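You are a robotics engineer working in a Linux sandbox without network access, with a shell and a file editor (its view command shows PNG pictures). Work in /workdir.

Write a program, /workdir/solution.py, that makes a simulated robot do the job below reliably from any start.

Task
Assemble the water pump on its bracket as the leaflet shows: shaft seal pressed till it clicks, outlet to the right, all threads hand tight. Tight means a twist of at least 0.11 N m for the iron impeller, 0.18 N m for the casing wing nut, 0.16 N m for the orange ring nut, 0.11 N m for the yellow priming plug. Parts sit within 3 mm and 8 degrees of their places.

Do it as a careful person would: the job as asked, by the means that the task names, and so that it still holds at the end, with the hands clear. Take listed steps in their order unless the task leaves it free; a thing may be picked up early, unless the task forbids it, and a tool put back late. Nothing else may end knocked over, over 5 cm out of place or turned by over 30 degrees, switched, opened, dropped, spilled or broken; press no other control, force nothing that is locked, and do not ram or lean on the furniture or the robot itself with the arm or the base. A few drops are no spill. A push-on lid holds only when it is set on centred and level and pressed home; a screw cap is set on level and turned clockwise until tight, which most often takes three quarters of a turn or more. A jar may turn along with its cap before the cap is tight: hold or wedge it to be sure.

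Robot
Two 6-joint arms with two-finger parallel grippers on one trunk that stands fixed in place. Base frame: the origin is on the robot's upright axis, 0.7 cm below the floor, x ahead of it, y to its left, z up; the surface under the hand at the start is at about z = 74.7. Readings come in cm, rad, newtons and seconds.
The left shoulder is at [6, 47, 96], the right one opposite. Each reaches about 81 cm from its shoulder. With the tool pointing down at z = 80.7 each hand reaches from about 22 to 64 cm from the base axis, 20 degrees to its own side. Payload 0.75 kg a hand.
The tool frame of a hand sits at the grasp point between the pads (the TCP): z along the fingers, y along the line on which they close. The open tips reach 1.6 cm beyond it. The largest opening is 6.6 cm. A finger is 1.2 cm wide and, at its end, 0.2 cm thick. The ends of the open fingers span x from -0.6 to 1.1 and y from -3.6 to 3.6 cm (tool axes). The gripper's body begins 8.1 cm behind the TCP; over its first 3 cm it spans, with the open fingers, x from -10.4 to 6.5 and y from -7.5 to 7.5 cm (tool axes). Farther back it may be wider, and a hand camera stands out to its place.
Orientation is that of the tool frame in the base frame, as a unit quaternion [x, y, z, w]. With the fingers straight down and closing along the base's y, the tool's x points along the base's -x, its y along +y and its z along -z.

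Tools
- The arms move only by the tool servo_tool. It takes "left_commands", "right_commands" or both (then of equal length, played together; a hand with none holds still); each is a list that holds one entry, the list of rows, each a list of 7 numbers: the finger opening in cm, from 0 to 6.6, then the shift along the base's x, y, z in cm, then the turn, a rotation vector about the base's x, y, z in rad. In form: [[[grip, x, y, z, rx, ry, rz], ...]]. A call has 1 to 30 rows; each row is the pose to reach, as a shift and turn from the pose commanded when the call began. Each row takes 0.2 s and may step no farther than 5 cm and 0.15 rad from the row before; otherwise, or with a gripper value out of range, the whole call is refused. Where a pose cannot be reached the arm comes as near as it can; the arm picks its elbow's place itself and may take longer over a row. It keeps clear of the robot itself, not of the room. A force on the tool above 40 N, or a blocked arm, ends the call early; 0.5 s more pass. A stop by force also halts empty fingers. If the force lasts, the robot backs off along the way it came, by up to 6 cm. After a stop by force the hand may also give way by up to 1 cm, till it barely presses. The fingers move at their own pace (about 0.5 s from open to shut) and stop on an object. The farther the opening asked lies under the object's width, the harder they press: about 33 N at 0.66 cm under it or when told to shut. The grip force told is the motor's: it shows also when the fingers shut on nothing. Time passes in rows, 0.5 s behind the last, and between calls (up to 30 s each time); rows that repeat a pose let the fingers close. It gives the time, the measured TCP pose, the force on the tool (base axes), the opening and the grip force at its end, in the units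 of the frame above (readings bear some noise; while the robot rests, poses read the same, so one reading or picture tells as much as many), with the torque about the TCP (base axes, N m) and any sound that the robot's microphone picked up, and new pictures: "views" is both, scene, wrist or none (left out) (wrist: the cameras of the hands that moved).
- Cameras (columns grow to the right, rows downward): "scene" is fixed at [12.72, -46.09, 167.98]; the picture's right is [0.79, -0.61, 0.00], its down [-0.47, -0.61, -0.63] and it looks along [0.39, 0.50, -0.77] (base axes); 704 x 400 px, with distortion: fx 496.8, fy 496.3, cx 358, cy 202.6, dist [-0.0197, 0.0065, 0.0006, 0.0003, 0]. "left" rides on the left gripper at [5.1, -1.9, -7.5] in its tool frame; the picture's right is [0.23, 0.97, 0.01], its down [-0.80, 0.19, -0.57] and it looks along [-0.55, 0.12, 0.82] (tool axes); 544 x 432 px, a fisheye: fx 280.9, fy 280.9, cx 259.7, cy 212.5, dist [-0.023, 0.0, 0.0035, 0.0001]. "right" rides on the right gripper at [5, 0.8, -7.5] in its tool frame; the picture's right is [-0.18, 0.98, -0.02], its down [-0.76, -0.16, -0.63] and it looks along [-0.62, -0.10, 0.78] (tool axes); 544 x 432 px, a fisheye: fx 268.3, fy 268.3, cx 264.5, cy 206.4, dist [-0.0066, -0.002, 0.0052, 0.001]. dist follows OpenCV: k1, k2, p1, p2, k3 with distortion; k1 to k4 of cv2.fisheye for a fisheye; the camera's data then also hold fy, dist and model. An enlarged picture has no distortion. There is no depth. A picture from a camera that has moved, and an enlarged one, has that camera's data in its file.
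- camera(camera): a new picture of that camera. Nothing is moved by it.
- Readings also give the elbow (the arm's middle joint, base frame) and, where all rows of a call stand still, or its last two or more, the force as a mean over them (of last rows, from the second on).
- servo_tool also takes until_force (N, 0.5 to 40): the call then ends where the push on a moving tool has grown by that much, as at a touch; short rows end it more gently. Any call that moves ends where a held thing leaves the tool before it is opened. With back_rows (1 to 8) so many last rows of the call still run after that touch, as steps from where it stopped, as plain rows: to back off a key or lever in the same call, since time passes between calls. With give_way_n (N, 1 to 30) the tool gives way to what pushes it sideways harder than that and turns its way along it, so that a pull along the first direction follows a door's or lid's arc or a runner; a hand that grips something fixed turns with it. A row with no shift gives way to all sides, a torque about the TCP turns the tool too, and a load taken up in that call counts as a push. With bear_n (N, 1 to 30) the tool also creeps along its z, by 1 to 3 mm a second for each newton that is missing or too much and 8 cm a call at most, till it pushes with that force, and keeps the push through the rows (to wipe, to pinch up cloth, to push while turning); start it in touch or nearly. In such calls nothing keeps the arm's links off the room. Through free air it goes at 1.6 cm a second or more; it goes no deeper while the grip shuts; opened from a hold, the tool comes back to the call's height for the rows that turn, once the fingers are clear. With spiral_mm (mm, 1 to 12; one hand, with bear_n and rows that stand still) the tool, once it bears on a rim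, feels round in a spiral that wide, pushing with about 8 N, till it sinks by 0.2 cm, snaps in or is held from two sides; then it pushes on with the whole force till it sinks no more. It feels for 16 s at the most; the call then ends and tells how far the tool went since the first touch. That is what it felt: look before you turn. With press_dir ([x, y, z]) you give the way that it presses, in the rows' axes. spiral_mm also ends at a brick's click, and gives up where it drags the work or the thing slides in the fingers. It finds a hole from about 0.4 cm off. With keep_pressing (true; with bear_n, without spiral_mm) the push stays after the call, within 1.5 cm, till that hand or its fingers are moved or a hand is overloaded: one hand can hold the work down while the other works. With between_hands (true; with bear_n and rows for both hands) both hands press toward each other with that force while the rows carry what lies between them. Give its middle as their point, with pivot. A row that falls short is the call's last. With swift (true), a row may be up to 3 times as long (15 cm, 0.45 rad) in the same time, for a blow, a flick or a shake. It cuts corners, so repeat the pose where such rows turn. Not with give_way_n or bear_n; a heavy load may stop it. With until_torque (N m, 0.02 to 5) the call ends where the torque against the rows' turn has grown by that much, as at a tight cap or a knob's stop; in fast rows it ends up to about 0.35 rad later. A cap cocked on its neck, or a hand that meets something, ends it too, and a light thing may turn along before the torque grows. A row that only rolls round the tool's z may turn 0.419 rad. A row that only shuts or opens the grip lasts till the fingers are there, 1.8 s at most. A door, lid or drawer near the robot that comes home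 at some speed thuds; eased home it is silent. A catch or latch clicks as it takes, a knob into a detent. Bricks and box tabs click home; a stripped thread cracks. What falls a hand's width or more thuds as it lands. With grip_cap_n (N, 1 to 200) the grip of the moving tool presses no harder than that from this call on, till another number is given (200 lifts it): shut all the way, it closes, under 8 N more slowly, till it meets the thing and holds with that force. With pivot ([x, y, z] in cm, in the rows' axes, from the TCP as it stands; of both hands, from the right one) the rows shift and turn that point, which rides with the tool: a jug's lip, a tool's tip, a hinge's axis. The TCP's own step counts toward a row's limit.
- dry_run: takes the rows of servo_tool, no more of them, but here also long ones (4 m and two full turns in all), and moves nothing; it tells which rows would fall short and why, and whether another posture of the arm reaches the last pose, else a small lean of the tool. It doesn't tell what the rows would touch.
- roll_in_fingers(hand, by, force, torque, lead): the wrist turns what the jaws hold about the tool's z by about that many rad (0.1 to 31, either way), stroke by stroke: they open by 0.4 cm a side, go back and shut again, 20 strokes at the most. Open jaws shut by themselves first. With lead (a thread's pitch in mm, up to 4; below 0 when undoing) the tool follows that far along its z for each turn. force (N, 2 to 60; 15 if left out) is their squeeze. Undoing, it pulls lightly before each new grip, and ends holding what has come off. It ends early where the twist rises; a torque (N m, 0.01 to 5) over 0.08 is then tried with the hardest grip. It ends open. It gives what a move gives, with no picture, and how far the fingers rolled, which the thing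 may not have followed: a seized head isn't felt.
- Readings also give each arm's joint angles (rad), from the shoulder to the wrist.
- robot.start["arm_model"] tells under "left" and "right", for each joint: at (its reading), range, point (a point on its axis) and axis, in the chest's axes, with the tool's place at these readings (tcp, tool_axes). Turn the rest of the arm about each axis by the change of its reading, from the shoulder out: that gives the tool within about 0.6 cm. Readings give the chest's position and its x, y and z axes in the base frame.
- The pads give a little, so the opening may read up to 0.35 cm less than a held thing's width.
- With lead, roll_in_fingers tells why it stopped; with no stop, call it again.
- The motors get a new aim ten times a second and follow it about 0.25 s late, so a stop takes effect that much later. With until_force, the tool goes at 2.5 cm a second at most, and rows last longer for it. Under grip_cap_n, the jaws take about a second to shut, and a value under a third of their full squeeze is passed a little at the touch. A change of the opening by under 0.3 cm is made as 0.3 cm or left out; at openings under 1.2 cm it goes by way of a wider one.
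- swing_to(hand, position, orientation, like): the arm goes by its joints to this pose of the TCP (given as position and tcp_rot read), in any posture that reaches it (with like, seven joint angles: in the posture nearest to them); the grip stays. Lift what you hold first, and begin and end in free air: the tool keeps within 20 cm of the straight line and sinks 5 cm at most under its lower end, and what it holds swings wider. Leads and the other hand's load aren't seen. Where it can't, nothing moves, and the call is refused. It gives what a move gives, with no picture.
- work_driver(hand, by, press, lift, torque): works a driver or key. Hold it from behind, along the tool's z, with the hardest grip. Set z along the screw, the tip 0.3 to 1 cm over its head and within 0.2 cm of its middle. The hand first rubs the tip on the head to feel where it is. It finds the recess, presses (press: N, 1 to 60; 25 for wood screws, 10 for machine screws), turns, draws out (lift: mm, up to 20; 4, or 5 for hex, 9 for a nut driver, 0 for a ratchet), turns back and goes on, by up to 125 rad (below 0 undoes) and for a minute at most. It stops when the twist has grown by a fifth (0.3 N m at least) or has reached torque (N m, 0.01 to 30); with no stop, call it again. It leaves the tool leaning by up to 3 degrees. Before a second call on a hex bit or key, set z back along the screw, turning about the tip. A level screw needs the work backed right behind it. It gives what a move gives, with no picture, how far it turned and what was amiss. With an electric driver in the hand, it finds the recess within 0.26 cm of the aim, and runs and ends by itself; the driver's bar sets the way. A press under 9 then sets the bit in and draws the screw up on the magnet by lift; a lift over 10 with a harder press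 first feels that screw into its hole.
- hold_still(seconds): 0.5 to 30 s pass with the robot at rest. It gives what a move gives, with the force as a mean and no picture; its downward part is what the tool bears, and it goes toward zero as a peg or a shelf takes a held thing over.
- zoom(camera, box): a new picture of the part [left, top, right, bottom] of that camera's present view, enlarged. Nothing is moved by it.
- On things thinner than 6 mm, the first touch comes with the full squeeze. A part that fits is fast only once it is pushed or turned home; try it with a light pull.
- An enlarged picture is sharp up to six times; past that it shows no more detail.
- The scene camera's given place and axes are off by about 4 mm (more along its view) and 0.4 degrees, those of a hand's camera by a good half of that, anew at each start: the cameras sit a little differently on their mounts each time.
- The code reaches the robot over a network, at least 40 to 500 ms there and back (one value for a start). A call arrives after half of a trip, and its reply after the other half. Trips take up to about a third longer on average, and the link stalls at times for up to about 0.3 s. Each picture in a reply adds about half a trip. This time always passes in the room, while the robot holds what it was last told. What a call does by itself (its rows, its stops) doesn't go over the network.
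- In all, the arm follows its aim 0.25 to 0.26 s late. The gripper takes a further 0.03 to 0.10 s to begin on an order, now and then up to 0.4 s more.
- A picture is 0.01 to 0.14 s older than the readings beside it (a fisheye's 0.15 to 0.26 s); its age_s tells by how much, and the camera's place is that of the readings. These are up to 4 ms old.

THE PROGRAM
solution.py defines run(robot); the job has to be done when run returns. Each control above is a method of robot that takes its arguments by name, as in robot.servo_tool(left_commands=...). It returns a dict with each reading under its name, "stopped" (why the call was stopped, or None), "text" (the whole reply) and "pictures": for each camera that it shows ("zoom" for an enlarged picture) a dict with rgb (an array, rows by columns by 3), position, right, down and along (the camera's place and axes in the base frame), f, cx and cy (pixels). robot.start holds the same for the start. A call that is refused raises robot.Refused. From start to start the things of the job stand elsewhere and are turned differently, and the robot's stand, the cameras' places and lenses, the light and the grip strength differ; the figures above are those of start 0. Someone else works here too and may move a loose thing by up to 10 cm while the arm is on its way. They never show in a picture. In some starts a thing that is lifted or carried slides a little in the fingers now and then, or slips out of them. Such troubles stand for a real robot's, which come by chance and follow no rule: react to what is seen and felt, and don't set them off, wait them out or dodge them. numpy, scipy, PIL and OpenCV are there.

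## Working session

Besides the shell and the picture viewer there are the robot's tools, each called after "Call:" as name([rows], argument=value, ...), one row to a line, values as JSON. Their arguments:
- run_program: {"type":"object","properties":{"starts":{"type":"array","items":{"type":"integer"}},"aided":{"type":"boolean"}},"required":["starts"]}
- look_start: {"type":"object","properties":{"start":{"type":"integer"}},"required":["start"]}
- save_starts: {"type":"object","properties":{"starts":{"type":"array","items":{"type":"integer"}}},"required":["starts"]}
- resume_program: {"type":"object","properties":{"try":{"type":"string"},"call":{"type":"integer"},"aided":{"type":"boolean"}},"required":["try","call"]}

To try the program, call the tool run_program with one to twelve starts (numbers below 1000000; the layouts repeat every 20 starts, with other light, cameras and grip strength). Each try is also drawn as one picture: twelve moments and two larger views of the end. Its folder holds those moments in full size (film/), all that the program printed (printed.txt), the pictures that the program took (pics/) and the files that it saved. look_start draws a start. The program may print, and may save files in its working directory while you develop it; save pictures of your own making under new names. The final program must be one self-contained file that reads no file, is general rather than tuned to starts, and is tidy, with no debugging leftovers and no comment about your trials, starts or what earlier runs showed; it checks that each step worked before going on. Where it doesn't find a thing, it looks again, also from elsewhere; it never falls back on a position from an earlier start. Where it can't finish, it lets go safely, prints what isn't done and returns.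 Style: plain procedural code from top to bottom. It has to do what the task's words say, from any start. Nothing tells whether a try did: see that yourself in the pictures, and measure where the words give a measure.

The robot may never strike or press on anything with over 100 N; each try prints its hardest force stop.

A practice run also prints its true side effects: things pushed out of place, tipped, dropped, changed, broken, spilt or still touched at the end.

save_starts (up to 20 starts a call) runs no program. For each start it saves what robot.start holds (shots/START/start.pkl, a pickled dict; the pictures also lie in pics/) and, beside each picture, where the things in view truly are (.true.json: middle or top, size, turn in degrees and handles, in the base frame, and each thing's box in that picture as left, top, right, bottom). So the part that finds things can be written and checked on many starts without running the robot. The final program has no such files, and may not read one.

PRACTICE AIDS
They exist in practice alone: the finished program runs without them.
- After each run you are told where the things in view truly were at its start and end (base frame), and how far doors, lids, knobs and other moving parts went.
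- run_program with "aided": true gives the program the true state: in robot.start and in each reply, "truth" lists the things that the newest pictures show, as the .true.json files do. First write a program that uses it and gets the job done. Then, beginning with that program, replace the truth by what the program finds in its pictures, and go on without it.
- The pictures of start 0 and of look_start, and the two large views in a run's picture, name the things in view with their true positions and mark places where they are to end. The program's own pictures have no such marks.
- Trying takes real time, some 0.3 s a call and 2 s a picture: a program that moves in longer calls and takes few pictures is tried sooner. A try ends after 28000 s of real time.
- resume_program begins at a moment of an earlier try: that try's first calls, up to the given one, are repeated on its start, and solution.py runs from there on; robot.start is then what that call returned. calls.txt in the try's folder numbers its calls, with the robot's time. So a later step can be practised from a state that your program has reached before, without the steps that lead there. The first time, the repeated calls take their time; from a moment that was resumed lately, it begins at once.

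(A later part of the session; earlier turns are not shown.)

View /workdir/dev/m.png

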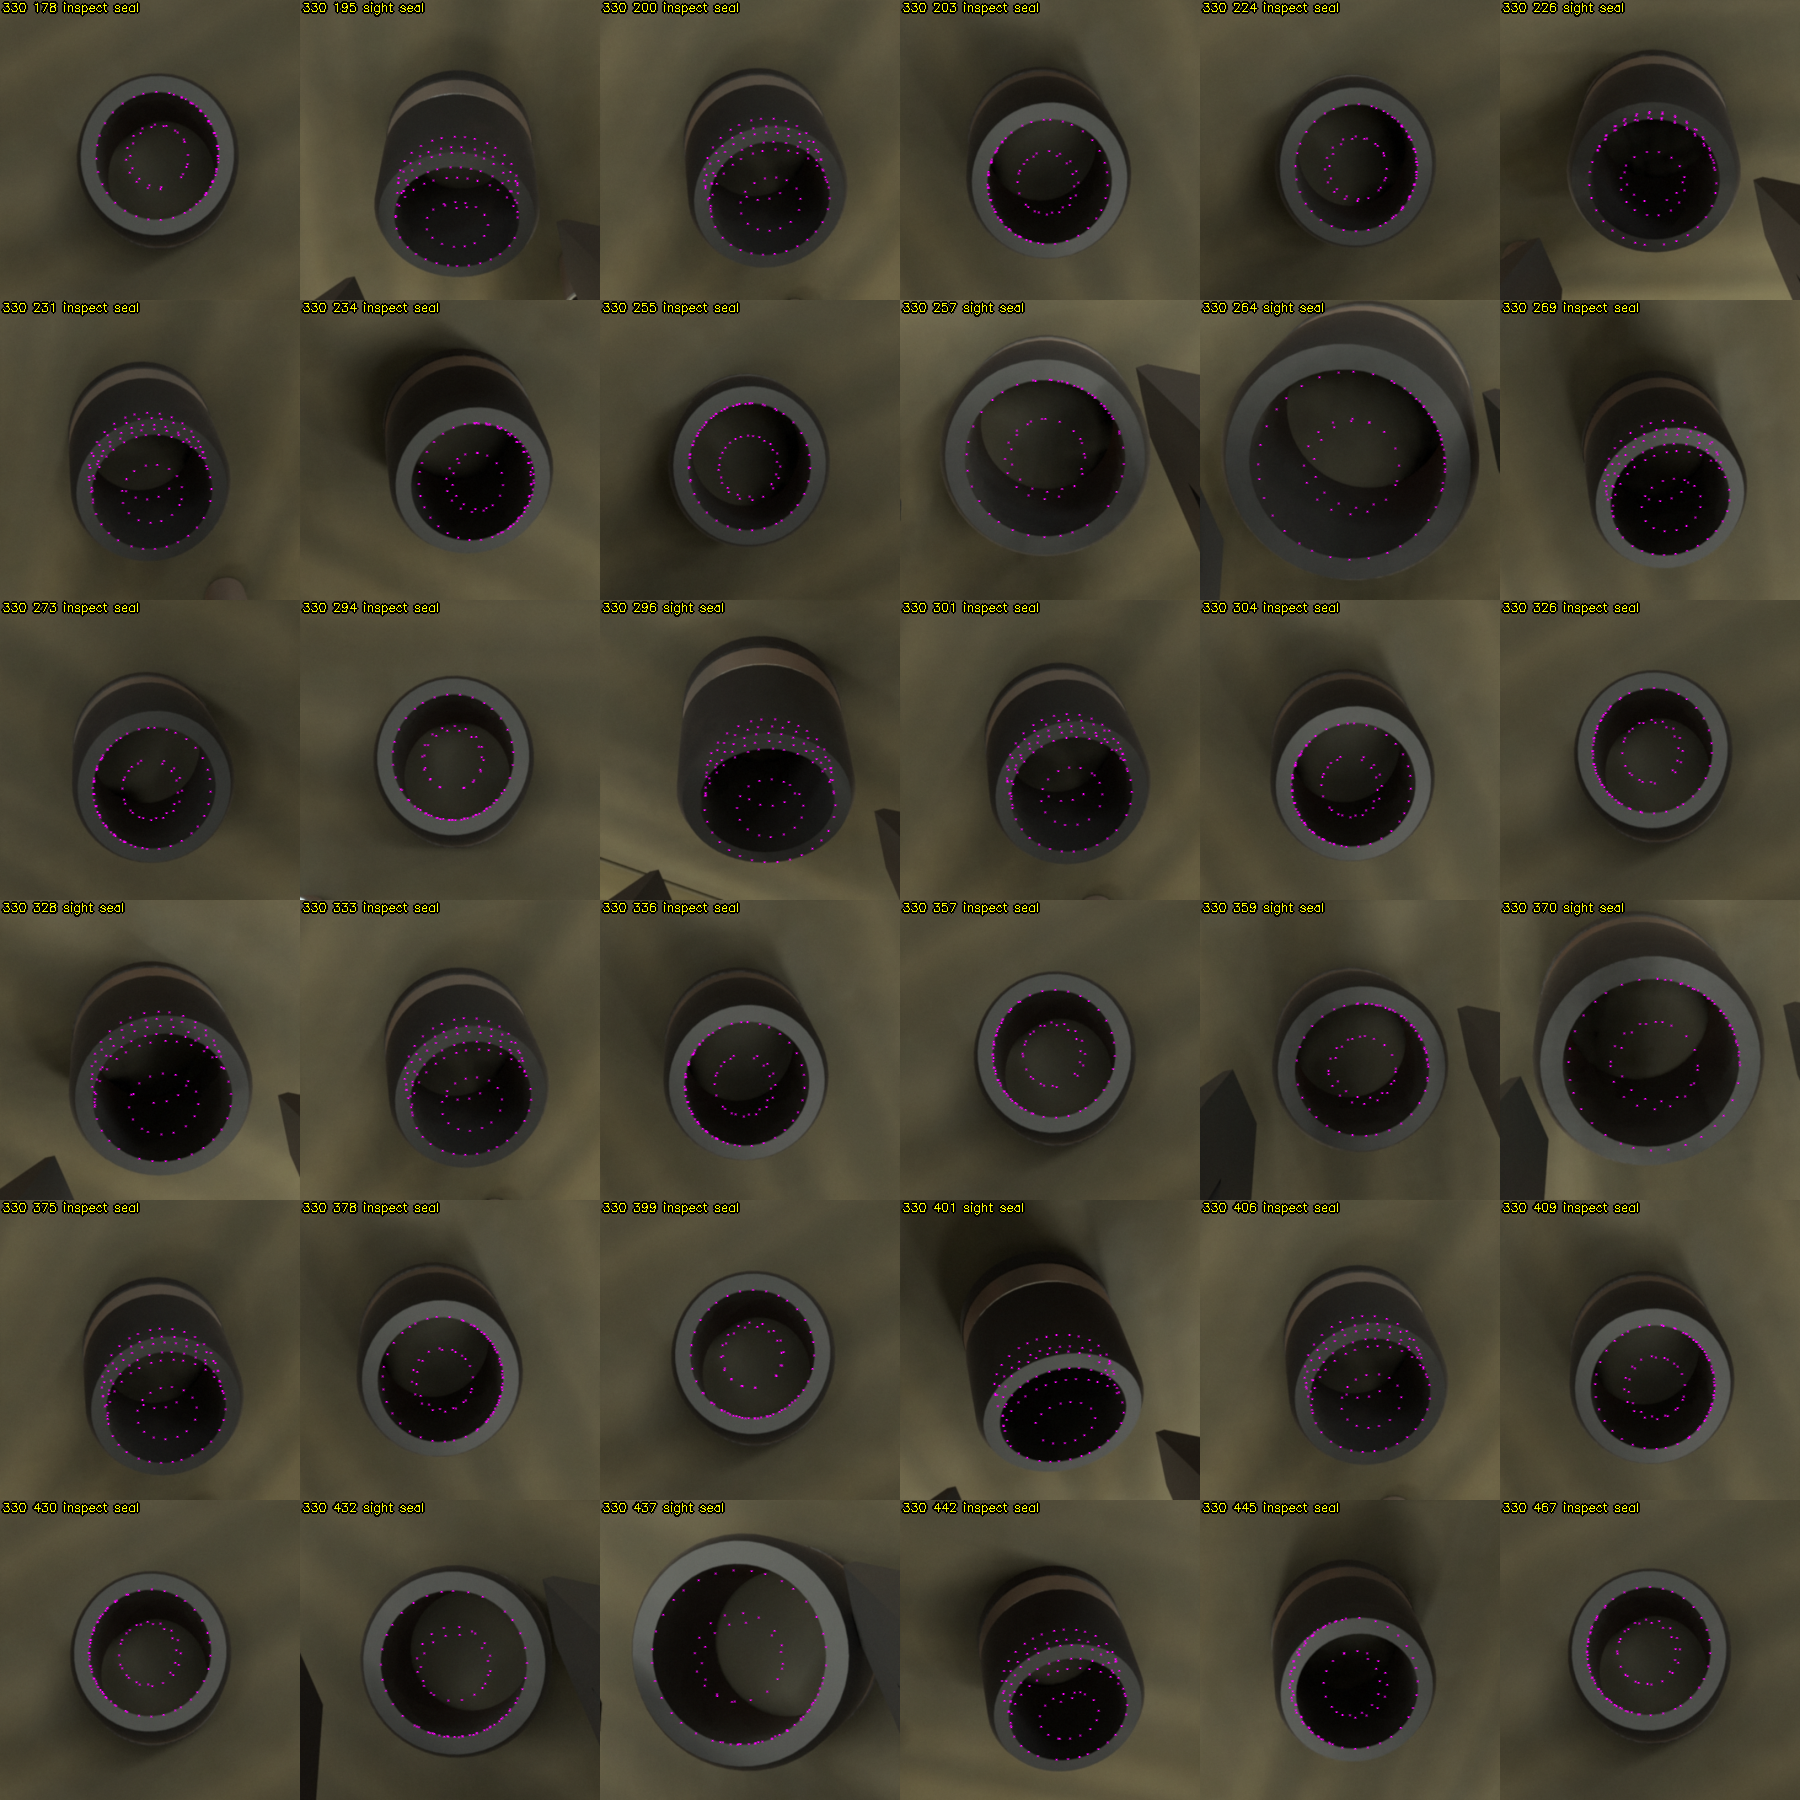

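```bash
cd /workdir/runs && python3 - <<'E'
import glob,re,collections,numpy as np
D=collections.defaultdict(list)
for run in sorted(glob.glob('02[89]_*')+glob.glob('03[56]*')+glob.glob('04*')):
    try: L=open(run+'/out.txt').read().split('\n')
    except: continue
    for l in L:
        m=re.match(r'\[(\d+) .*inspect ([a-z ]+?)( \d)? \[(.*)\] tilt (\S+) (\S+)',l)
        if m and float(m[6])>-0.065: D[m[2]].append((float(m[6]),run[:3]+':'+run[9:],m[1],m[5]))
for k,v in D.items():
    v.sort(); print(k,len(v),np.percentile([x[0] for x in v],[10,50]),[' '.join(map(str,x)) for x in v if x[0]<0.02][:9])
E
cd ../dev; cat src/35_find.py; python3 sh.py 300 6 '040:323=604-640,1560' '040:333=560-660' '040:326=600-900'
```

```text
casing 74 [0.11 0.14] ['-0.03 029:273 148 0.31']
diffuser 61 [0.15 0.18] []
gasket 60 [0.08 0.11] []
impeller 68 [0.05 0.12] []
ring nut 66 [0.1  0.17] []
neck ring 73 [-0.018  0.03 ] ['-0.04 040:326 681 0.75', '-0.04 040:326 859 1.26', '-0.03 028:246 789 30.27', '-0.02 028:246 960 31.01', '-0.02 028:259 165 0.24', '-0.02 035:283 624 0.75', '-0.02 035:288 165 0.49', '-0.02 036:302 733 31.14', '-0.01 028:259 618 0.65']
hose tail 52 [0.12 0.13] []
valve 51 [0.09 0.11] []
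washer 94 [0.013 0.1  ] ['-0.03 029:261 2351 6.23', '-0.02 028:255 2137 0.27', '-0.0 035:297 1650 0.21', '-0.0 035:297 1660 0.11', '0.0 035:297 1670 0.10', '0.0 035:297 1690 0.02', '0.0 036:317 1696 0.22', '0.01 028:251 1991 2.09', '0.01 035:297 1680 0.13']
seal 68 [-0.03  0.08] ['-0.06 040:330 255 6.25', '-0.05 035:298 180 20.34', '-0.05 040:330 224 9.21', '-0.05 040:330 294 6.85', '-0.04 040:330 399 6.52', '-0.03 040:330 178 9.61', '-0.03 040:330 357 9.49', '-0.03 040:330 467 9.02', '-0.02 040:330 326 10.52']
plug 120 [0.119 0.2  ] ['-0.03 036:317 1628 61.58', '-0.02 028:251 1988 19.42', '0.01 035:297 1666 121.01']
shim 66 [0.11 0.14] []
wing nut 210 [0.17 0.2 ] ['-0.02 036:305 1126 0.38']


# ---------------------------------------------------------------- finding things on the bench

CELL = 0.15
MAP_X, MAP_Y = 18 + CELL * np.arange(468), -66 + CELL * np.arange(852)


# per kind: its colour as tone() gives it, its circles as radius and height, and the tilts at which it can lie (degrees)
LOOKS = {
    "bracket": ((0, 0, 0), [(5.5, 3.2), (4.2, 3.5)], [], 0.5),
    "casing": ((-0.3, 0.38, -0.37), [(4.9, 3.7), (1.58, 6.73)], [30, 100, 150], 0.55),
    "diffuser": ((0.01, -0.02, 0.22), [(4.1, 3.1), (1.19, 4.97)], [20, 90, 147], 0.5),
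    "gasket": ((0.05, -0.06, -0.55), [(4.6, 0.2), (5.2, 0.2)], [8], 0.55),
    "impeller": ((0.02, 0.02, -0.47), [(3.35, 0.3), (0.88, 2.5)], [15, 155], 0.57),
    "ring nut": ((0.27, -0.29, -0.05), [(2.55, 2), (1.27, 2.1)], [180, 15, 90], 0.55),
    "neck ring": ((0.38, -0.08, -0.27), [(1.6, 0.55), (2.22, 0.55)], [15], 0.6),
    "hose tail": ((-0.01, 0.04, -0.16), [(1.97, 0.3), (0.85, 4.38), (1.15, 4.3)], [180, 20, 100], 0.6),
    "valve": ((0.05, -0.05, -0.67), [(1.98, 1), (0.75, 2.2)], [180, 20, 50, 135], 0.6),
    "washer": ((-0.18, -0.26, 0.08), [(0.68, 0.2), (1.1, 0.2)], [25, 82], 0.6),
    "seal": ((0.05, -0.03, -0.68), [(1.22, 1.16), (0.62, 1.16)], [180, 25, 90], 0.58),
    "plug": ((0.12, -0.51, -0.02), [(1.1, 1.1)], [90, 63, 120, 180], 0.4),
    "shim": ((0.11, -0.34, 0), [(1.115, 0.15), (0.615, 0.15)], [25], 0.56),
    "wing nut": ((0.09, -0.2, -0.42), [(0.6, 0.8), (0.315, 0.87)], [180, 36, 98, 118], 0.43),
}


def tone(view, rgb):
    """Red and blue against green, and brightness, as logarithms and against the colour of the bracket."""
    paler = rgb + np.float32(8) + np.float32(0.2) * rgb.max(-1, keepdims=True, initial=0)
    return np.log(paler) @ np.float32([[1, 0, 0], [-1, -1, 1], [0, 1, 0]]) - ARM[view["camera"]]["cast"]


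def laid_flat(view):
    """The picture laid onto the bench and weighted: its edges' direction (two channels) and strength, its tone, and 1."""
    if "flat" in view:
        return view["flat"]
    ground = np.stack(np.broadcast_arrays(MAP_X[1::3, None], MAP_Y[1::3], ROOM["bench"]), -1)
    eye = view["pose"][:3, 3]
    free = in_sight(ground.reshape(-1, 3) + unit(eye - ground).reshape(-1, 3) * 1.8, eye, assembly()).reshape(ground.shape[:2])
    coarse = np.dstack([project(view, ground), free * np.clip(2.5 * unit(eye - ground)[..., 2] - 1.05, 0, 1)])
    columns, rows, steep = cv2.split(cv2.resize(coarse.astype(np.float32), None, fx=3, fy=3))
    flat, colour = (cv2.remap(image, columns, rows, cv2.INTER_LINEAR, borderMode=cv2.BORDER_REPLICATE)
                    for image in (softened(dict(view)), tone(view, view["rgb"])))
    dx, dy = cv2.Scharr(flat, -1, 0, 1) / 32, cv2.Scharr(flat, -1, 1, 0) / 32
    even, odd = (cv2.transform(term, np.ones((1, 3))) for term in (dx * dx - dy * dy, 2 * dx * dy))
    power = np.hypot(even, odd) + 0.05 ** 2
    weight = 100 * cv2.remap(ARM[view["camera"]]["clear"], columns, rows, cv2.INTER_NEAREST) * steep
    channels = cv2.merge([even / power, odd / power, 1 - 0.05 ** 2 / power, *cv2.split(colour), np.ones_like(power)])
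    left, top, width, height = cv2.boundingRect((weight > 0).astype(np.uint8))
    flat = np.clip(np.round(channels * weight[..., None]), -127, 127)[top:top + height + 1, left:left + width + 1]
    return view.setdefault("flat", (flat.astype(np.int8), (left, top)))


def layer_of(views, height):
    """The mean of the views' channels, each moved to where it shows things of that height over the bench."""
    total = np.zeros((len(MAP_X), len(MAP_Y), 7), np.int16)
    for view in views:
        channels, corner = laid_flat(view)
        eye = view["pose"][:3, 3] - [MAP_X[0], MAP_Y[0], ROOM["bench"]]
        share = height / eye[2]
        if share < 0.7:
            warp = np.c_[np.eye(2) * (1 - share), np.multiply(corner, 1 - share) + share * eye[1::-1] / CELL]
            total += cv2.warpAffine(channels.astype(np.int16), warp, total.shape[1::-1])
    return np.moveaxis(total / (total[..., 6:] + np.float32(20)), 2, 0).astype(np.float16)


def smoothed(channel, width):
    return cv2.GaussianBlur(channel.astype(np.float32), (0, 0), width / CELL)


def roundness(layer, radius):
    """For each cell, how well the layer's edges run round it at that radius."""
    reach = int(1.1 * radius / CELL) + 3
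    x, y = np.mgrid[-reach:reach + 1, -reach:reach + 1] * CELL
    band = np.exp(-0.5 * ((np.hypot(x, y) - radius) / (0.07 + 0.015 * radius)) ** 2)
    return np.maximum(0, sum(cv2.filter2D(channel.astype(np.float32), -1, band * wave(2 * np.arctan2(y, x)) / band.sum())
                             for channel, wave in zip(layer, (np.cos, np.sin))))


def lumpiness(layer, radius):
    """For each cell, how many more edges of mixed directions the layer has within that radius than farther out."""
    inner, outer = (smoothed(layer[2], width) - np.hypot(smoothed(layer[0], width), smoothed(layer[1], width))
                    for width in (0.5 * radius, 1.2 * radius))
    return np.maximum(0, inner - outer)


def colour_misfit(kind, tones, near=False):
    """How far the tones are from the kind's own, which shows deeper in some lights, and darker close under the hand."""
    colour = np.float32(LOOKS[kind][0]) - np.float32([0, 0, near / 3])
    spread = np.float32([0.05, 0.1 if kind in ("shim", "wing nut") else 0.07, 0.2 + 0.1 * near]) + 0.15 * abs(colour)
    hue = (colour / spread)[:2]
    depth = np.clip((tones / spread)[..., :2] @ hue / (hue @ hue + 1e-6), 0.85, 1.7 + near / 2)
    misfits = ((tones - colour * depth[..., None] ** np.float32([1, 1, 0])) / spread) ** 2
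    return misfits[..., :2].sum(-1) / depth + misfits[..., 2]


def likely_places(kind, layer_at, upright, count):
    """Where the middle of a thing of the kind may be, the likeliest place first."""
    circles, shape = np.multiply(LOOKS[kind][1], ROOM["size"]), solid(kind)
    feet = np.array([0] if kind == "bracket" else [0, 0.5, 1, 1.75])
    radius = norm(shape["high"] - shape["low"]) / 3
    if upright:
        scores = [np.prod([roundness(layer_at(round(4 * (foot + z))), r) for r, z in circles], 0) ** (1 / len(circles))
                  for foot in feet]
    else:
        scores = [lumpiness(layer_at(round(4 * (foot + 0.6 * radius))), radius) for foot in feet[:3]]
    match = np.exp(-0.5 * colour_misfit(kind, np.dstack(layer_at(round(4 * circles[0, 1]) + 1)[3:6])))
    best = np.max(scores, 0) * (0.05 + smoothed(match, radius / 2)) ** (0.3 if upright else 0.8)
    cells = np.argwhere(best == ndimage.maximum_filter(best, 15))
    middles = ROOM["bench"] + feet + shape["high"][2] / 2
    return [np.array([MAP_X[i], MAP_Y[j], middles[np.argmax([score[i, j] for score in scores])]])
            for i, j in cells[np.argsort(-best[tuple(cells.T)])[:count]]]


def views_of(point, radius, views, count=5):
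    """Cuttings around the point from the views that show it best, the best one last."""
    chosen = []
    for view in views:
        column, row = project(view, point).astype(int)
        offset = view["pose"][:3, 3] - point
        if in_picture(view, point) and ARM[view["camera"]]["clear"][row, column]:
            half = int(1.3 * radius * view["f"] / norm(offset)) + 16
            left, top = max(column - half, 0), max(row - half, 0)
            cutting = dict(view, rgb=view["rgb"][top:row + half, left:column + half], cx=view["cx"] - left, cy=view["cy"] - top)
            free = radius > 4 or in_sight(point[None], view["pose"][:3, 3], assembly())[0]
            chosen.append((free + offset[2] / norm(offset) ** 2.5, cutting))
    return [cutting for _, cutting in sorted(chosen, key=itemgetter(0))[-count:]]


def tones_at(points, views, solids):
    """The tones that the views show at those of the points which the solids leave in sight."""
    samples = [np.zeros((1, 3), np.float32)]
    for view in views:
        shown = points[in_picture(view, points)]
        shown = shown[in_sight(shown, view["pose"][:3, 3], [*solids, *hands_in(view)])]
        columns, rows = project(view, shown).round().astype(int).T
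        samples.append(tone(view, view["rgb"][rows, columns]))
    return np.vstack(samples)


def colour_of(kind, pose, views, screens=()):
    """The median tone that the views show on the solid."""
    return np.median(tones_at(skin_of(kind, pose), views, [(kind, pose), *screens]), axis=0)


def outlet_shown(pose, views, screens):
    """How many more points are blue than not where a casing at that pose has its outlet."""
    outlet = skin_of("casing", pose)[solid("casing")["skin"][:, 1] < -5.5]
    return np.sign(tones_at(outlet, views, [("casing", pose), *screens]) @ [-1, 1, 0] - 0.35).sum()


def ways_to_lie(kind, tilts, middle):
    """Poses with those tilts, in every direction that makes a difference, around the middle."""
    winged = kind in ("wing nut", "plug")
    turns = np.arange(0, np.pi, np.pi / 8) if winged else np.arange(0, 2 * np.pi, np.pi / 15) if kind == "casing" else [0]
    poses = np.vstack([
        spin(1, np.radians(tilt)) @ spin(2, turns) if tilt % 180 == 0 else
        (spin(2, np.arange(12) * np.pi / 6)[:, None] @ spin(1, np.radians(tilt)) @ spin(2, turns[::4])).reshape(-1, 4, 4)
        for tilt in tilts])
    return frame(shift=middle) @ poses @ frame(shift=-middle_of(kind, np.eye(4)))


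def recognise(kind, guesses, views, reach, screens, turn=0.2, tries=2):
    """The best pose near the guesses, and how much better than a doubtful likeness the thing there is (in shape and colour)."""
    pose, support = locate(kind, guesses, views, reach, turn, screens, tries)
    if kind == "casing":    # its three lugs fit a third of a turn off as well
        thirds = pose @ spin(2, ALL_ROUND[::8])
        pose = thirds[np.argmax(np.add([outlet_shown(third, views, screens) for third in thirds], [25, 0, 0]))]
    near = views[0].get("model") != "fisheye"
    misfit = colour_misfit(kind, colour_of(kind, pose, views, screens * near), near)
    under_bench = max(ROOM["bench"] - 0.6 - skin_of(kind, pose)[:, 2].min(), 0)
    return pose, support - LOOKS[kind][3] - 0.01 * min(misfit, 15) - 0.4 * under_bench


def raised_edges(views):
    """Points on edges above the bench: each view's edges take the height at which the other views agree most."""
    rays = []
    for number, view in enumerate(views):
        channels, corner = laid_flat(view)
        cells = np.argwhere((channels[..., 6] > 30) & (channels[..., 2] > 0.55 * channels[..., 6]))[::2]
        eye, ground = view["pose"][:3, 3] - [MAP_X[0], MAP_Y[0], ROOM["bench"]], cells + corner[::-1]
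        direction = unit(channels[tuple(cells.T)][:, :2].astype(float))
        rays.append(np.c_[ground, (eye[:2] / CELL - ground) / eye[2], direction, np.full(len(cells), number)].astype(np.float32))
    ground, slope, direction, number = np.split(np.vstack(rays), [2, 4, 6], axis=1)
    best, heights = np.full(len(ground), 0.25), np.zeros((len(ground), 1))
    for height in np.arange(0, 12, 0.35, dtype=np.float32):
        rows, columns = np.round(ground + height * slope).clip(0, [len(MAP_X) - 1, len(MAP_Y) - 1]).astype(int).T
        even, odd, share = layer_of(views, height)[[0, 1, 6]][:, rows, columns].astype(np.float32)
        seen = 0.2 * share / (1.001 - share)
        score = ((even * direction[:, 0] + odd * direction[:, 1]) * (seen + 0.2) - 0.8) / (seen + 0.5) * (1 - 0.015 * height)
        heights[score > best] = height
        best = np.maximum(best, score)
    voxel = np.array([0.45, 0.45, 0.7])
    cells = np.round(np.c_[(ground + heights * slope) * CELL, heights + 0.1] / voxel)
    cells, votes = np.unique(np.unique(np.c_[cells, number][cells[:, 2] > 0], axis=0)[:, :3], axis=0, return_counts=True)
    return cells[votes >= 3] * voxel + [MAP_X[0], MAP_Y[0], ROOM["bench"] - 0.2]


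def map_obstacles():
    """Keep what stands on the bench and is no part of the kit, as columns of points."""
    bench, points = ROOM["bench"], ROOM["edges"]
    for kind, pose in standing():
        points = points[distance_to(kind, pose, points) > (1.5 if kind in ("bracket", "casing") else 0.9)]
    points = points[KDTree(points).query(points, 4)[0][:, -1] < 1.2]
    tall = ROOM["spots"][ROOM["spots"][:, 2] > bench + 10]
    tall = tall[KDTree(tall).query(tall, 3)[0][:, -1] < 6]
    points = np.vstack([points, *(tall + 2 * step for step in np.vstack([np.eye(3), -np.eye(3)]))])
    points = np.vstack([points[points[:, 2] > bench + drop] - drop * UP for drop in np.arange(0.5, 10, 0.7)])
    ROOM["obstacles"] = KDTree(points[norm((points - BODY["bracket"]["pose"][:3, 3])[:, :2], axis=1) > 7.5])
38
```

View /workdir/dev/m.png

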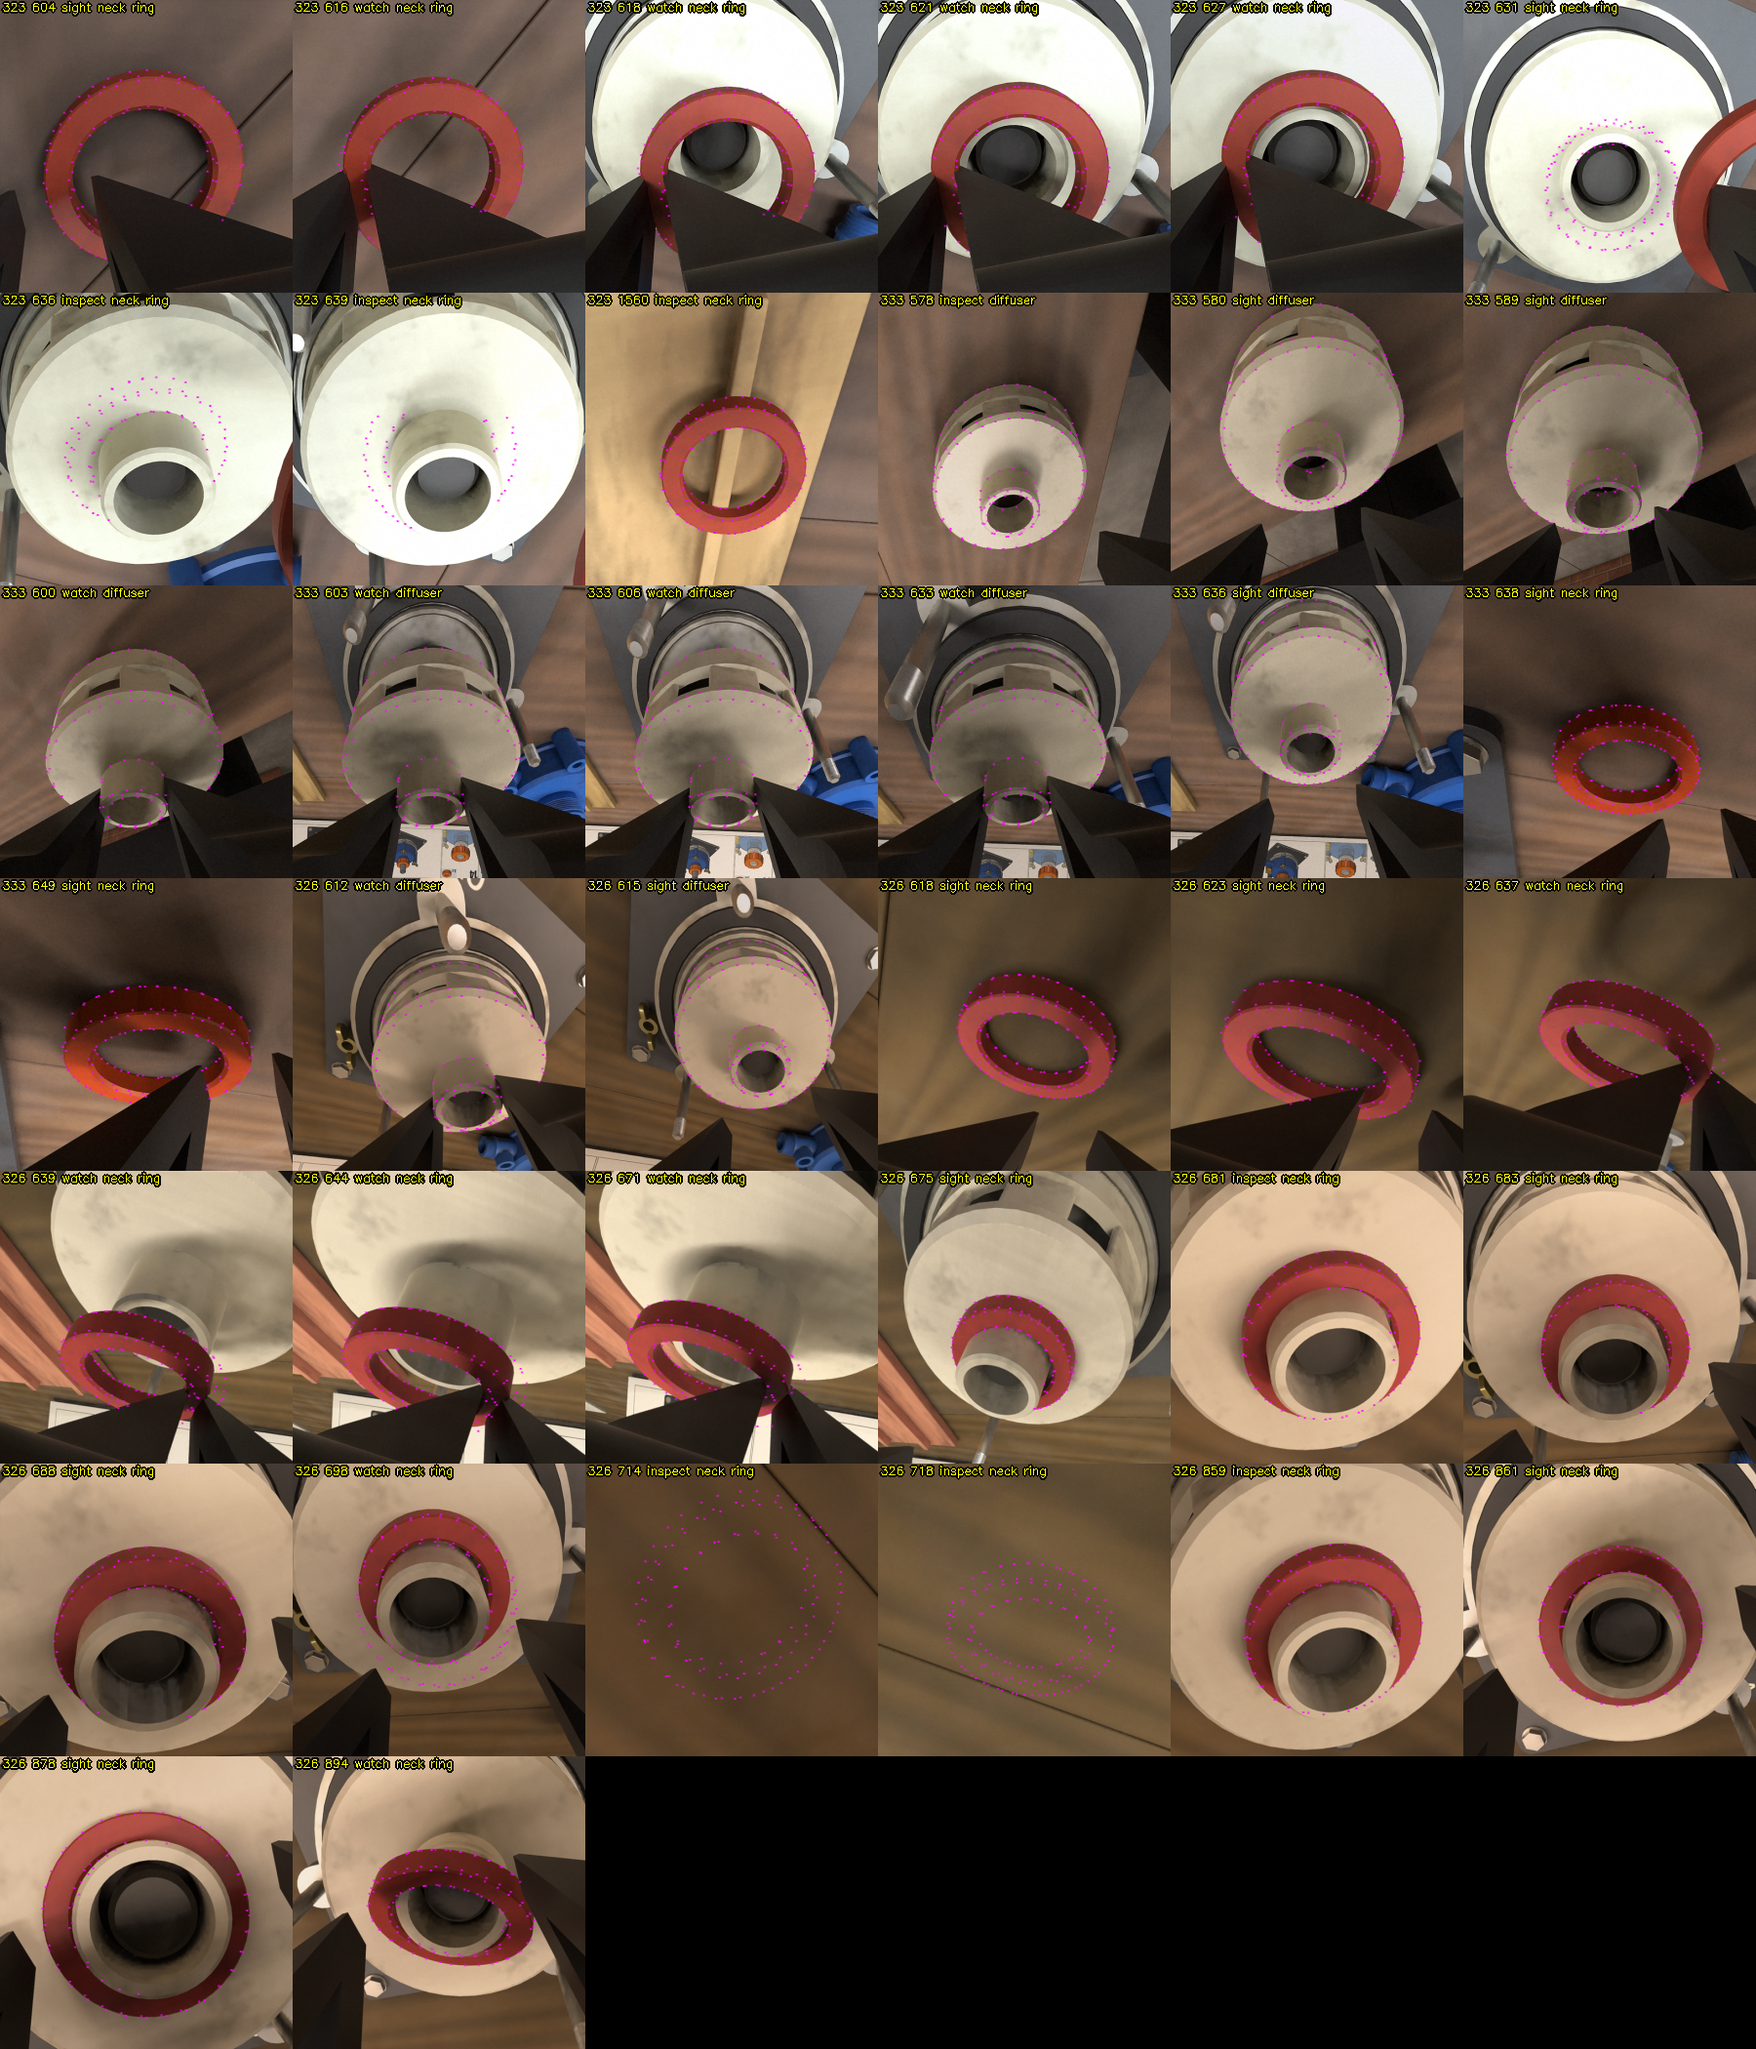

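```bash
cd /workdir/dev; ls; wc -l src/*.py; cat build.sh; cat b
```

```text
__pycache__
b
ba.py
build.sh
calls.py
cam.py
devtail.py
e1.py
e10.py
e11.py
e12.py
e13.py
e14.py
e15.py
e2.py
e3.py
e4.py
e5.py
e6.py
e7.py
e8.py
e9.py
ed.py
final_candidate.py
fiterr.py
fiterr2.py
kin.py
lg
lib.py
m.png
m2.png
m3.png
mont.py
o0
o1
offline.py
p1.py
p2.py
p3.py
p4.py
par
sfm.py
sh.py
src
src_026
src_028
src_029
src_035
src_036
src_040
strip.py
t.py
t1.py
t2.py
t3.py
t4.py
t5.py
t6.py
t7.py
t8.py
t9.py
t_base.py
t_blk.py
t_br.py
t_cal.py
t_cal2.py
t_col.py
t_col2.py
t_col3.py
t_cov.py
t_det.py
t_f2.py
t_fing.py
t_free.py
t_gap.py
t_gk.py
t_hull.py
t_ins.py
t_ins2.py
t_lift.py
t_low.py
t_map.py
t_med.py
t_miss.py
t_nr.py
t_p1.py
t_p2.py
t_p3.py
t_p4.py
t_plan.py
t_rank.py
t_rg.py
t_seal.py
t_servo.py
t_servo2.py
t_servo3.py
t_show.py
t_st.py
t_tq.py
t_tq2.py
t_tr.py
t_trim.py
t_vis.py
t_vis2.py
t_yaw.py
t_yaw2.py
trims.npy
tune.py
   261 src/10_geometry.py
   140 src/14_solids.py
    57 src/15_shapes.py
   272 src/20_motion.py
   155 src/25_fit.py
   162 src/30_calib.py
   210 src/35_find.py
   146 src/38_search.py
   188 src/40_plan.py
   273 src/45_handle.py
   114 src/50_screw.py
   248 src/60_job.py
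  2226 total
#!/bin/bash
# usage: build.sh [experiment file]  (no argument: final program)
cd /workdir
if [ -z "$1" ]; then python3 dev/strip.py > solution.py; else (echo 'import os; os.environ["OPENBLAS_NUM_THREADS"]="1"'; cat dev/src/*.py dev/devtail.py "$@") > solution.py; fi
(echo 'import os; os.environ["OPENBLAS_NUM_THREADS"]="1"'; cat dev/src/*.py dev/devtail.py dev/offline.py) > dev/lib.py
python3 -m py_compile solution.py
#!/bin/bash
/workdir/dev/build.sh dev/${1:-e1}.py
```

```bash
cd /workdir/dev; cat src/38_search.py
```

```text
def measure_bracket(place, overviews):
    """Set the bracket's pose and the kit's size, and bring both arms and both cameras' colours to agree on it."""
    guesses = frame(np.outer(np.arange(-1, 1.01, 0.08), UP), place * [1, 1, 0] + (ROOM["bench"] + 3.25) * UP)
    pose, support = locate("bracket", guesses, views_of(place, 10, overviews), [0.4, 0.4, 0.4])
    if support < 0.4:
        raise Setback("the bracket is not in sight")
    BODY["bracket"] = dict(kind="bracket", pose=pose, hand=None, mounted=True)
    views = {hand: [] for hand in HANDS}
    for hand in HANDS:
        for angle in heading(hand, place) + np.array([-1.1, 0, 1.1]):
            look_at(pose[:3, 3] + 1.5 * UP, 8, [hand], np.array([-np.cos(angle), -np.sin(angle), 1.3]))
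            views[hand].append(close_up(hand, pose[:3, 3] + 1.5 * UP, 8))
            overviews.append(snapshot(hand))
    for _ in range(3):
        moves, _, growths = zip(*(fit([("bracket", pose)], views[hand], [0.01, 0.01, 0.03, 0.3, 0.3, 0.3], blurs=(6, 3, 1.5, 1),
                                      growth=0.03) for hand in HANDS))
        seen = np.array(moves) @ pose
        pose = nudged(pose, twist_between(pose, seen).mean(0))
        ROOM["size"] *= 1 + np.mean(growths)
    BODY["bracket"]["pose"] = frame(UP * yaw_of(pose), pose[:3, 3])
    for hand, own in zip(HANDS, seen):
        ARM[hand]["cast"] = colour_of("bracket", own, views[hand])
        ARM[hand]["base"] = shifted(ARM[hand]["base"], (pose - own)[:3, 3])
        say(hand, 'reg', twist_between(own, BODY["bracket"]["pose"]) * [57, 57, 57, 10, 10, 10], np.array(growths) * 100)
    for view in overviews:
        view.pop("flat", None)


def radius_of(kind):
    return norm(solid(kind)["high"] - solid(kind)["low"]) / 2.4


def usual_tilts(kind):
    return LOOKS[kind][2][:2] if kind == "plug" else [0]


def inspect(name, pose, looks=1):
    """Look closely, from up to that many sides, at what may be the part; if it is, note its pose."""
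    kind, wish, tilts = kind_of(name), None, usual_tilts(kind_of(name))
    middle, radius = middle_of(kind, pose), radius_of(kind) + 1.2
    for _ in range(looks):
        guesses = [pose, *ways_to_lie(kind, tilts, middle)[:120 * (kind != "casing")]]
        view = close_up(look_at(middle, radius, wish=wish), middle, radius)
        found, likeness = recognise(kind, guesses, [view], [0.7, 0.7, 0.25], standing(name))
        say('inspect', name, found[:3, 3] - UP * ROOM['bench'], 'tilt', np.degrees(tilt_of(found)), likeness); show('inspect', view, [(kind, found)], standing(name))
        if likeness > -0.06:
            BODY[name] = dict(kind=kind, pose=found, hand=None, mounted=False)
            return
        wish, tilts = carry_points(spin(2, 2.1), view["pose"][:3, 3] - middle), sorted({*tilts, *LOOKS[kind][2]})


def kind_of(name):
    return name.rstrip(" 123")


def places_on_pump(name, views):
    """Where on the pump the part may have come to rest: on its own guide, or where the views show its colour."""
    kind = kind_of(name)
    places = list(middle_of(kind, seats_of(name)[0]) + np.outer(np.arange(0.3, SEATS[kind].entry + 0.8, 1.1), UP))
    points = np.vstack([skin_of(*piece) for piece in assembly()]) + (0.2 + solid(kind)["high"][2] / 3) * UP
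    points = points[np.min([distance_to(*piece, points) for piece in assembly()], 0) > 0.15]
    matches, sightings = np.zeros(len(points)), np.ones(len(points))
    for view in views_of(places[0], 12, views, 10):
        seen = in_picture(view, points) & in_sight(points, view["pose"][:3, 3], [*assembly(), *hands_in(view)])
        columns, rows = project(view, points[seen]).round().astype(int).T
        matches[seen] += np.exp(-0.5 * colour_misfit(kind, tone(view, view["rgb"][rows, columns])))
        sightings += seen
    for _ in range(3):
        places.append(points[np.argmax(matches / sightings)])
        matches[norm(points - places[-1], axis=1) < radius_of(kind) + 1] = 0
    return places


def search(name, views, places, thorough):
    """Go through the places where the views may show the part until a close look bears one out."""
    kind, doubtful = kind_of(name), []
    tilts = sorted({*usual_tilts(kind), *LOOKS[kind][2] * thorough})

    def bears_out(pose, looks):
        attempt(inspect, name, pose, looks)
        if name not in BODY:
            PAST["mistakes"].append((kind, middle_of(kind, pose)))
        return name in BODY

    for place in places:
        if not (cuttings := views_of(place, radius_of(kind) + 1.5, views)):
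            continue
        pose, likeness = recognise(kind, ways_to_lie(kind, tilts, place), cuttings, [1.2, 1.2, 0.7], assembly())
        middle = middle_of(kind, pose)
        likeness -= 0.05 * sum(other == kind and norm(spot - middle) < 1.5 for other, spot in PAST["mistakes"])
        if likeness > -0.06 and not taken(name, middle, thorough):
            if likeness < 0.06:
                doubtful.append((-likeness, pose))
            elif bears_out(pose, 2):
                return True
    return any(bears_out(pose, 1 + thorough) for _, pose in sorted(doubtful, key=itemgetter(0))[:3])


def taken(name, place, thorough):
    """Whether a known thing rules out that the part has its middle at that place."""
    seat = middle_of(kind_of(name), seats_of(name)[0])
    if thorough and norm(place[:2] - seat[:2]) < 1.5 and place[2] > seat[2] - 0.4:
        return False
    return any(distance_to(other, pose, place) < 0.05 if other in ("bracket", "gasket") or thorough and radius_of(other) > 3
               else norm((place - middle_of(other, pose)) * [1, 1, 0.5]) < solid(other)["high"][0] for other, pose in standing())


def places_on_bench(name, layer_at, thorough):
    """The likeliest places for the part at which no known thing stands."""
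    kind, places = kind_of(name), []
    orders = [False, True] if kind in WINGED else [True, False][:1 + thorough]
    for place in np.stack([likely_places(kind, layer_at, upright, 80) for upright in orders], 1).reshape(-1, 3):
        if all(norm(place - other) > 0.8 for other in places) and not taken(name, place, thorough):
            places.append(place)
    return places


def search_bench(names, views, around=None):
    """Look for the parts, all over or around a point: as they mostly lie, then any way. Returns whether all are found."""
    layer_at = layers_of(views)
    for thorough, count in ((False, 70), (True, 20)):
        for name in [name for name in names if name not in BODY]:
            places = places_on_bench(name, layer_at, thorough)
            if around is not None:
                places = [place for place in places if norm(place - around) < 15][:count // 3]
            search(name, views, places[:count], thorough)
    return all(name in BODY for name in names)


def layers_of(views):
    return lru_cache(10)(lambda quarters: layer_of(views, quarters / 4))


def take_stock():
    """Calibrate both arms on pictures of the bench, then find the bracket, the parts and the obstacles."""
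    park("right")
    views = survey("left") + survey("right")
    calibrate(views)
    ROOM["obstacles"] = KDTree(ROOM["spots"])
    measure_bracket(likely_places("bracket", layers_of(views), True, 1)[0], views)
    ROOM["edges"] = raised_edges(views)
    map_obstacles()
    search_bench(sorted(ORDER, key=lambda name: list(LOOKS).index(kind_of(name))), views)
    map_obstacles()
```

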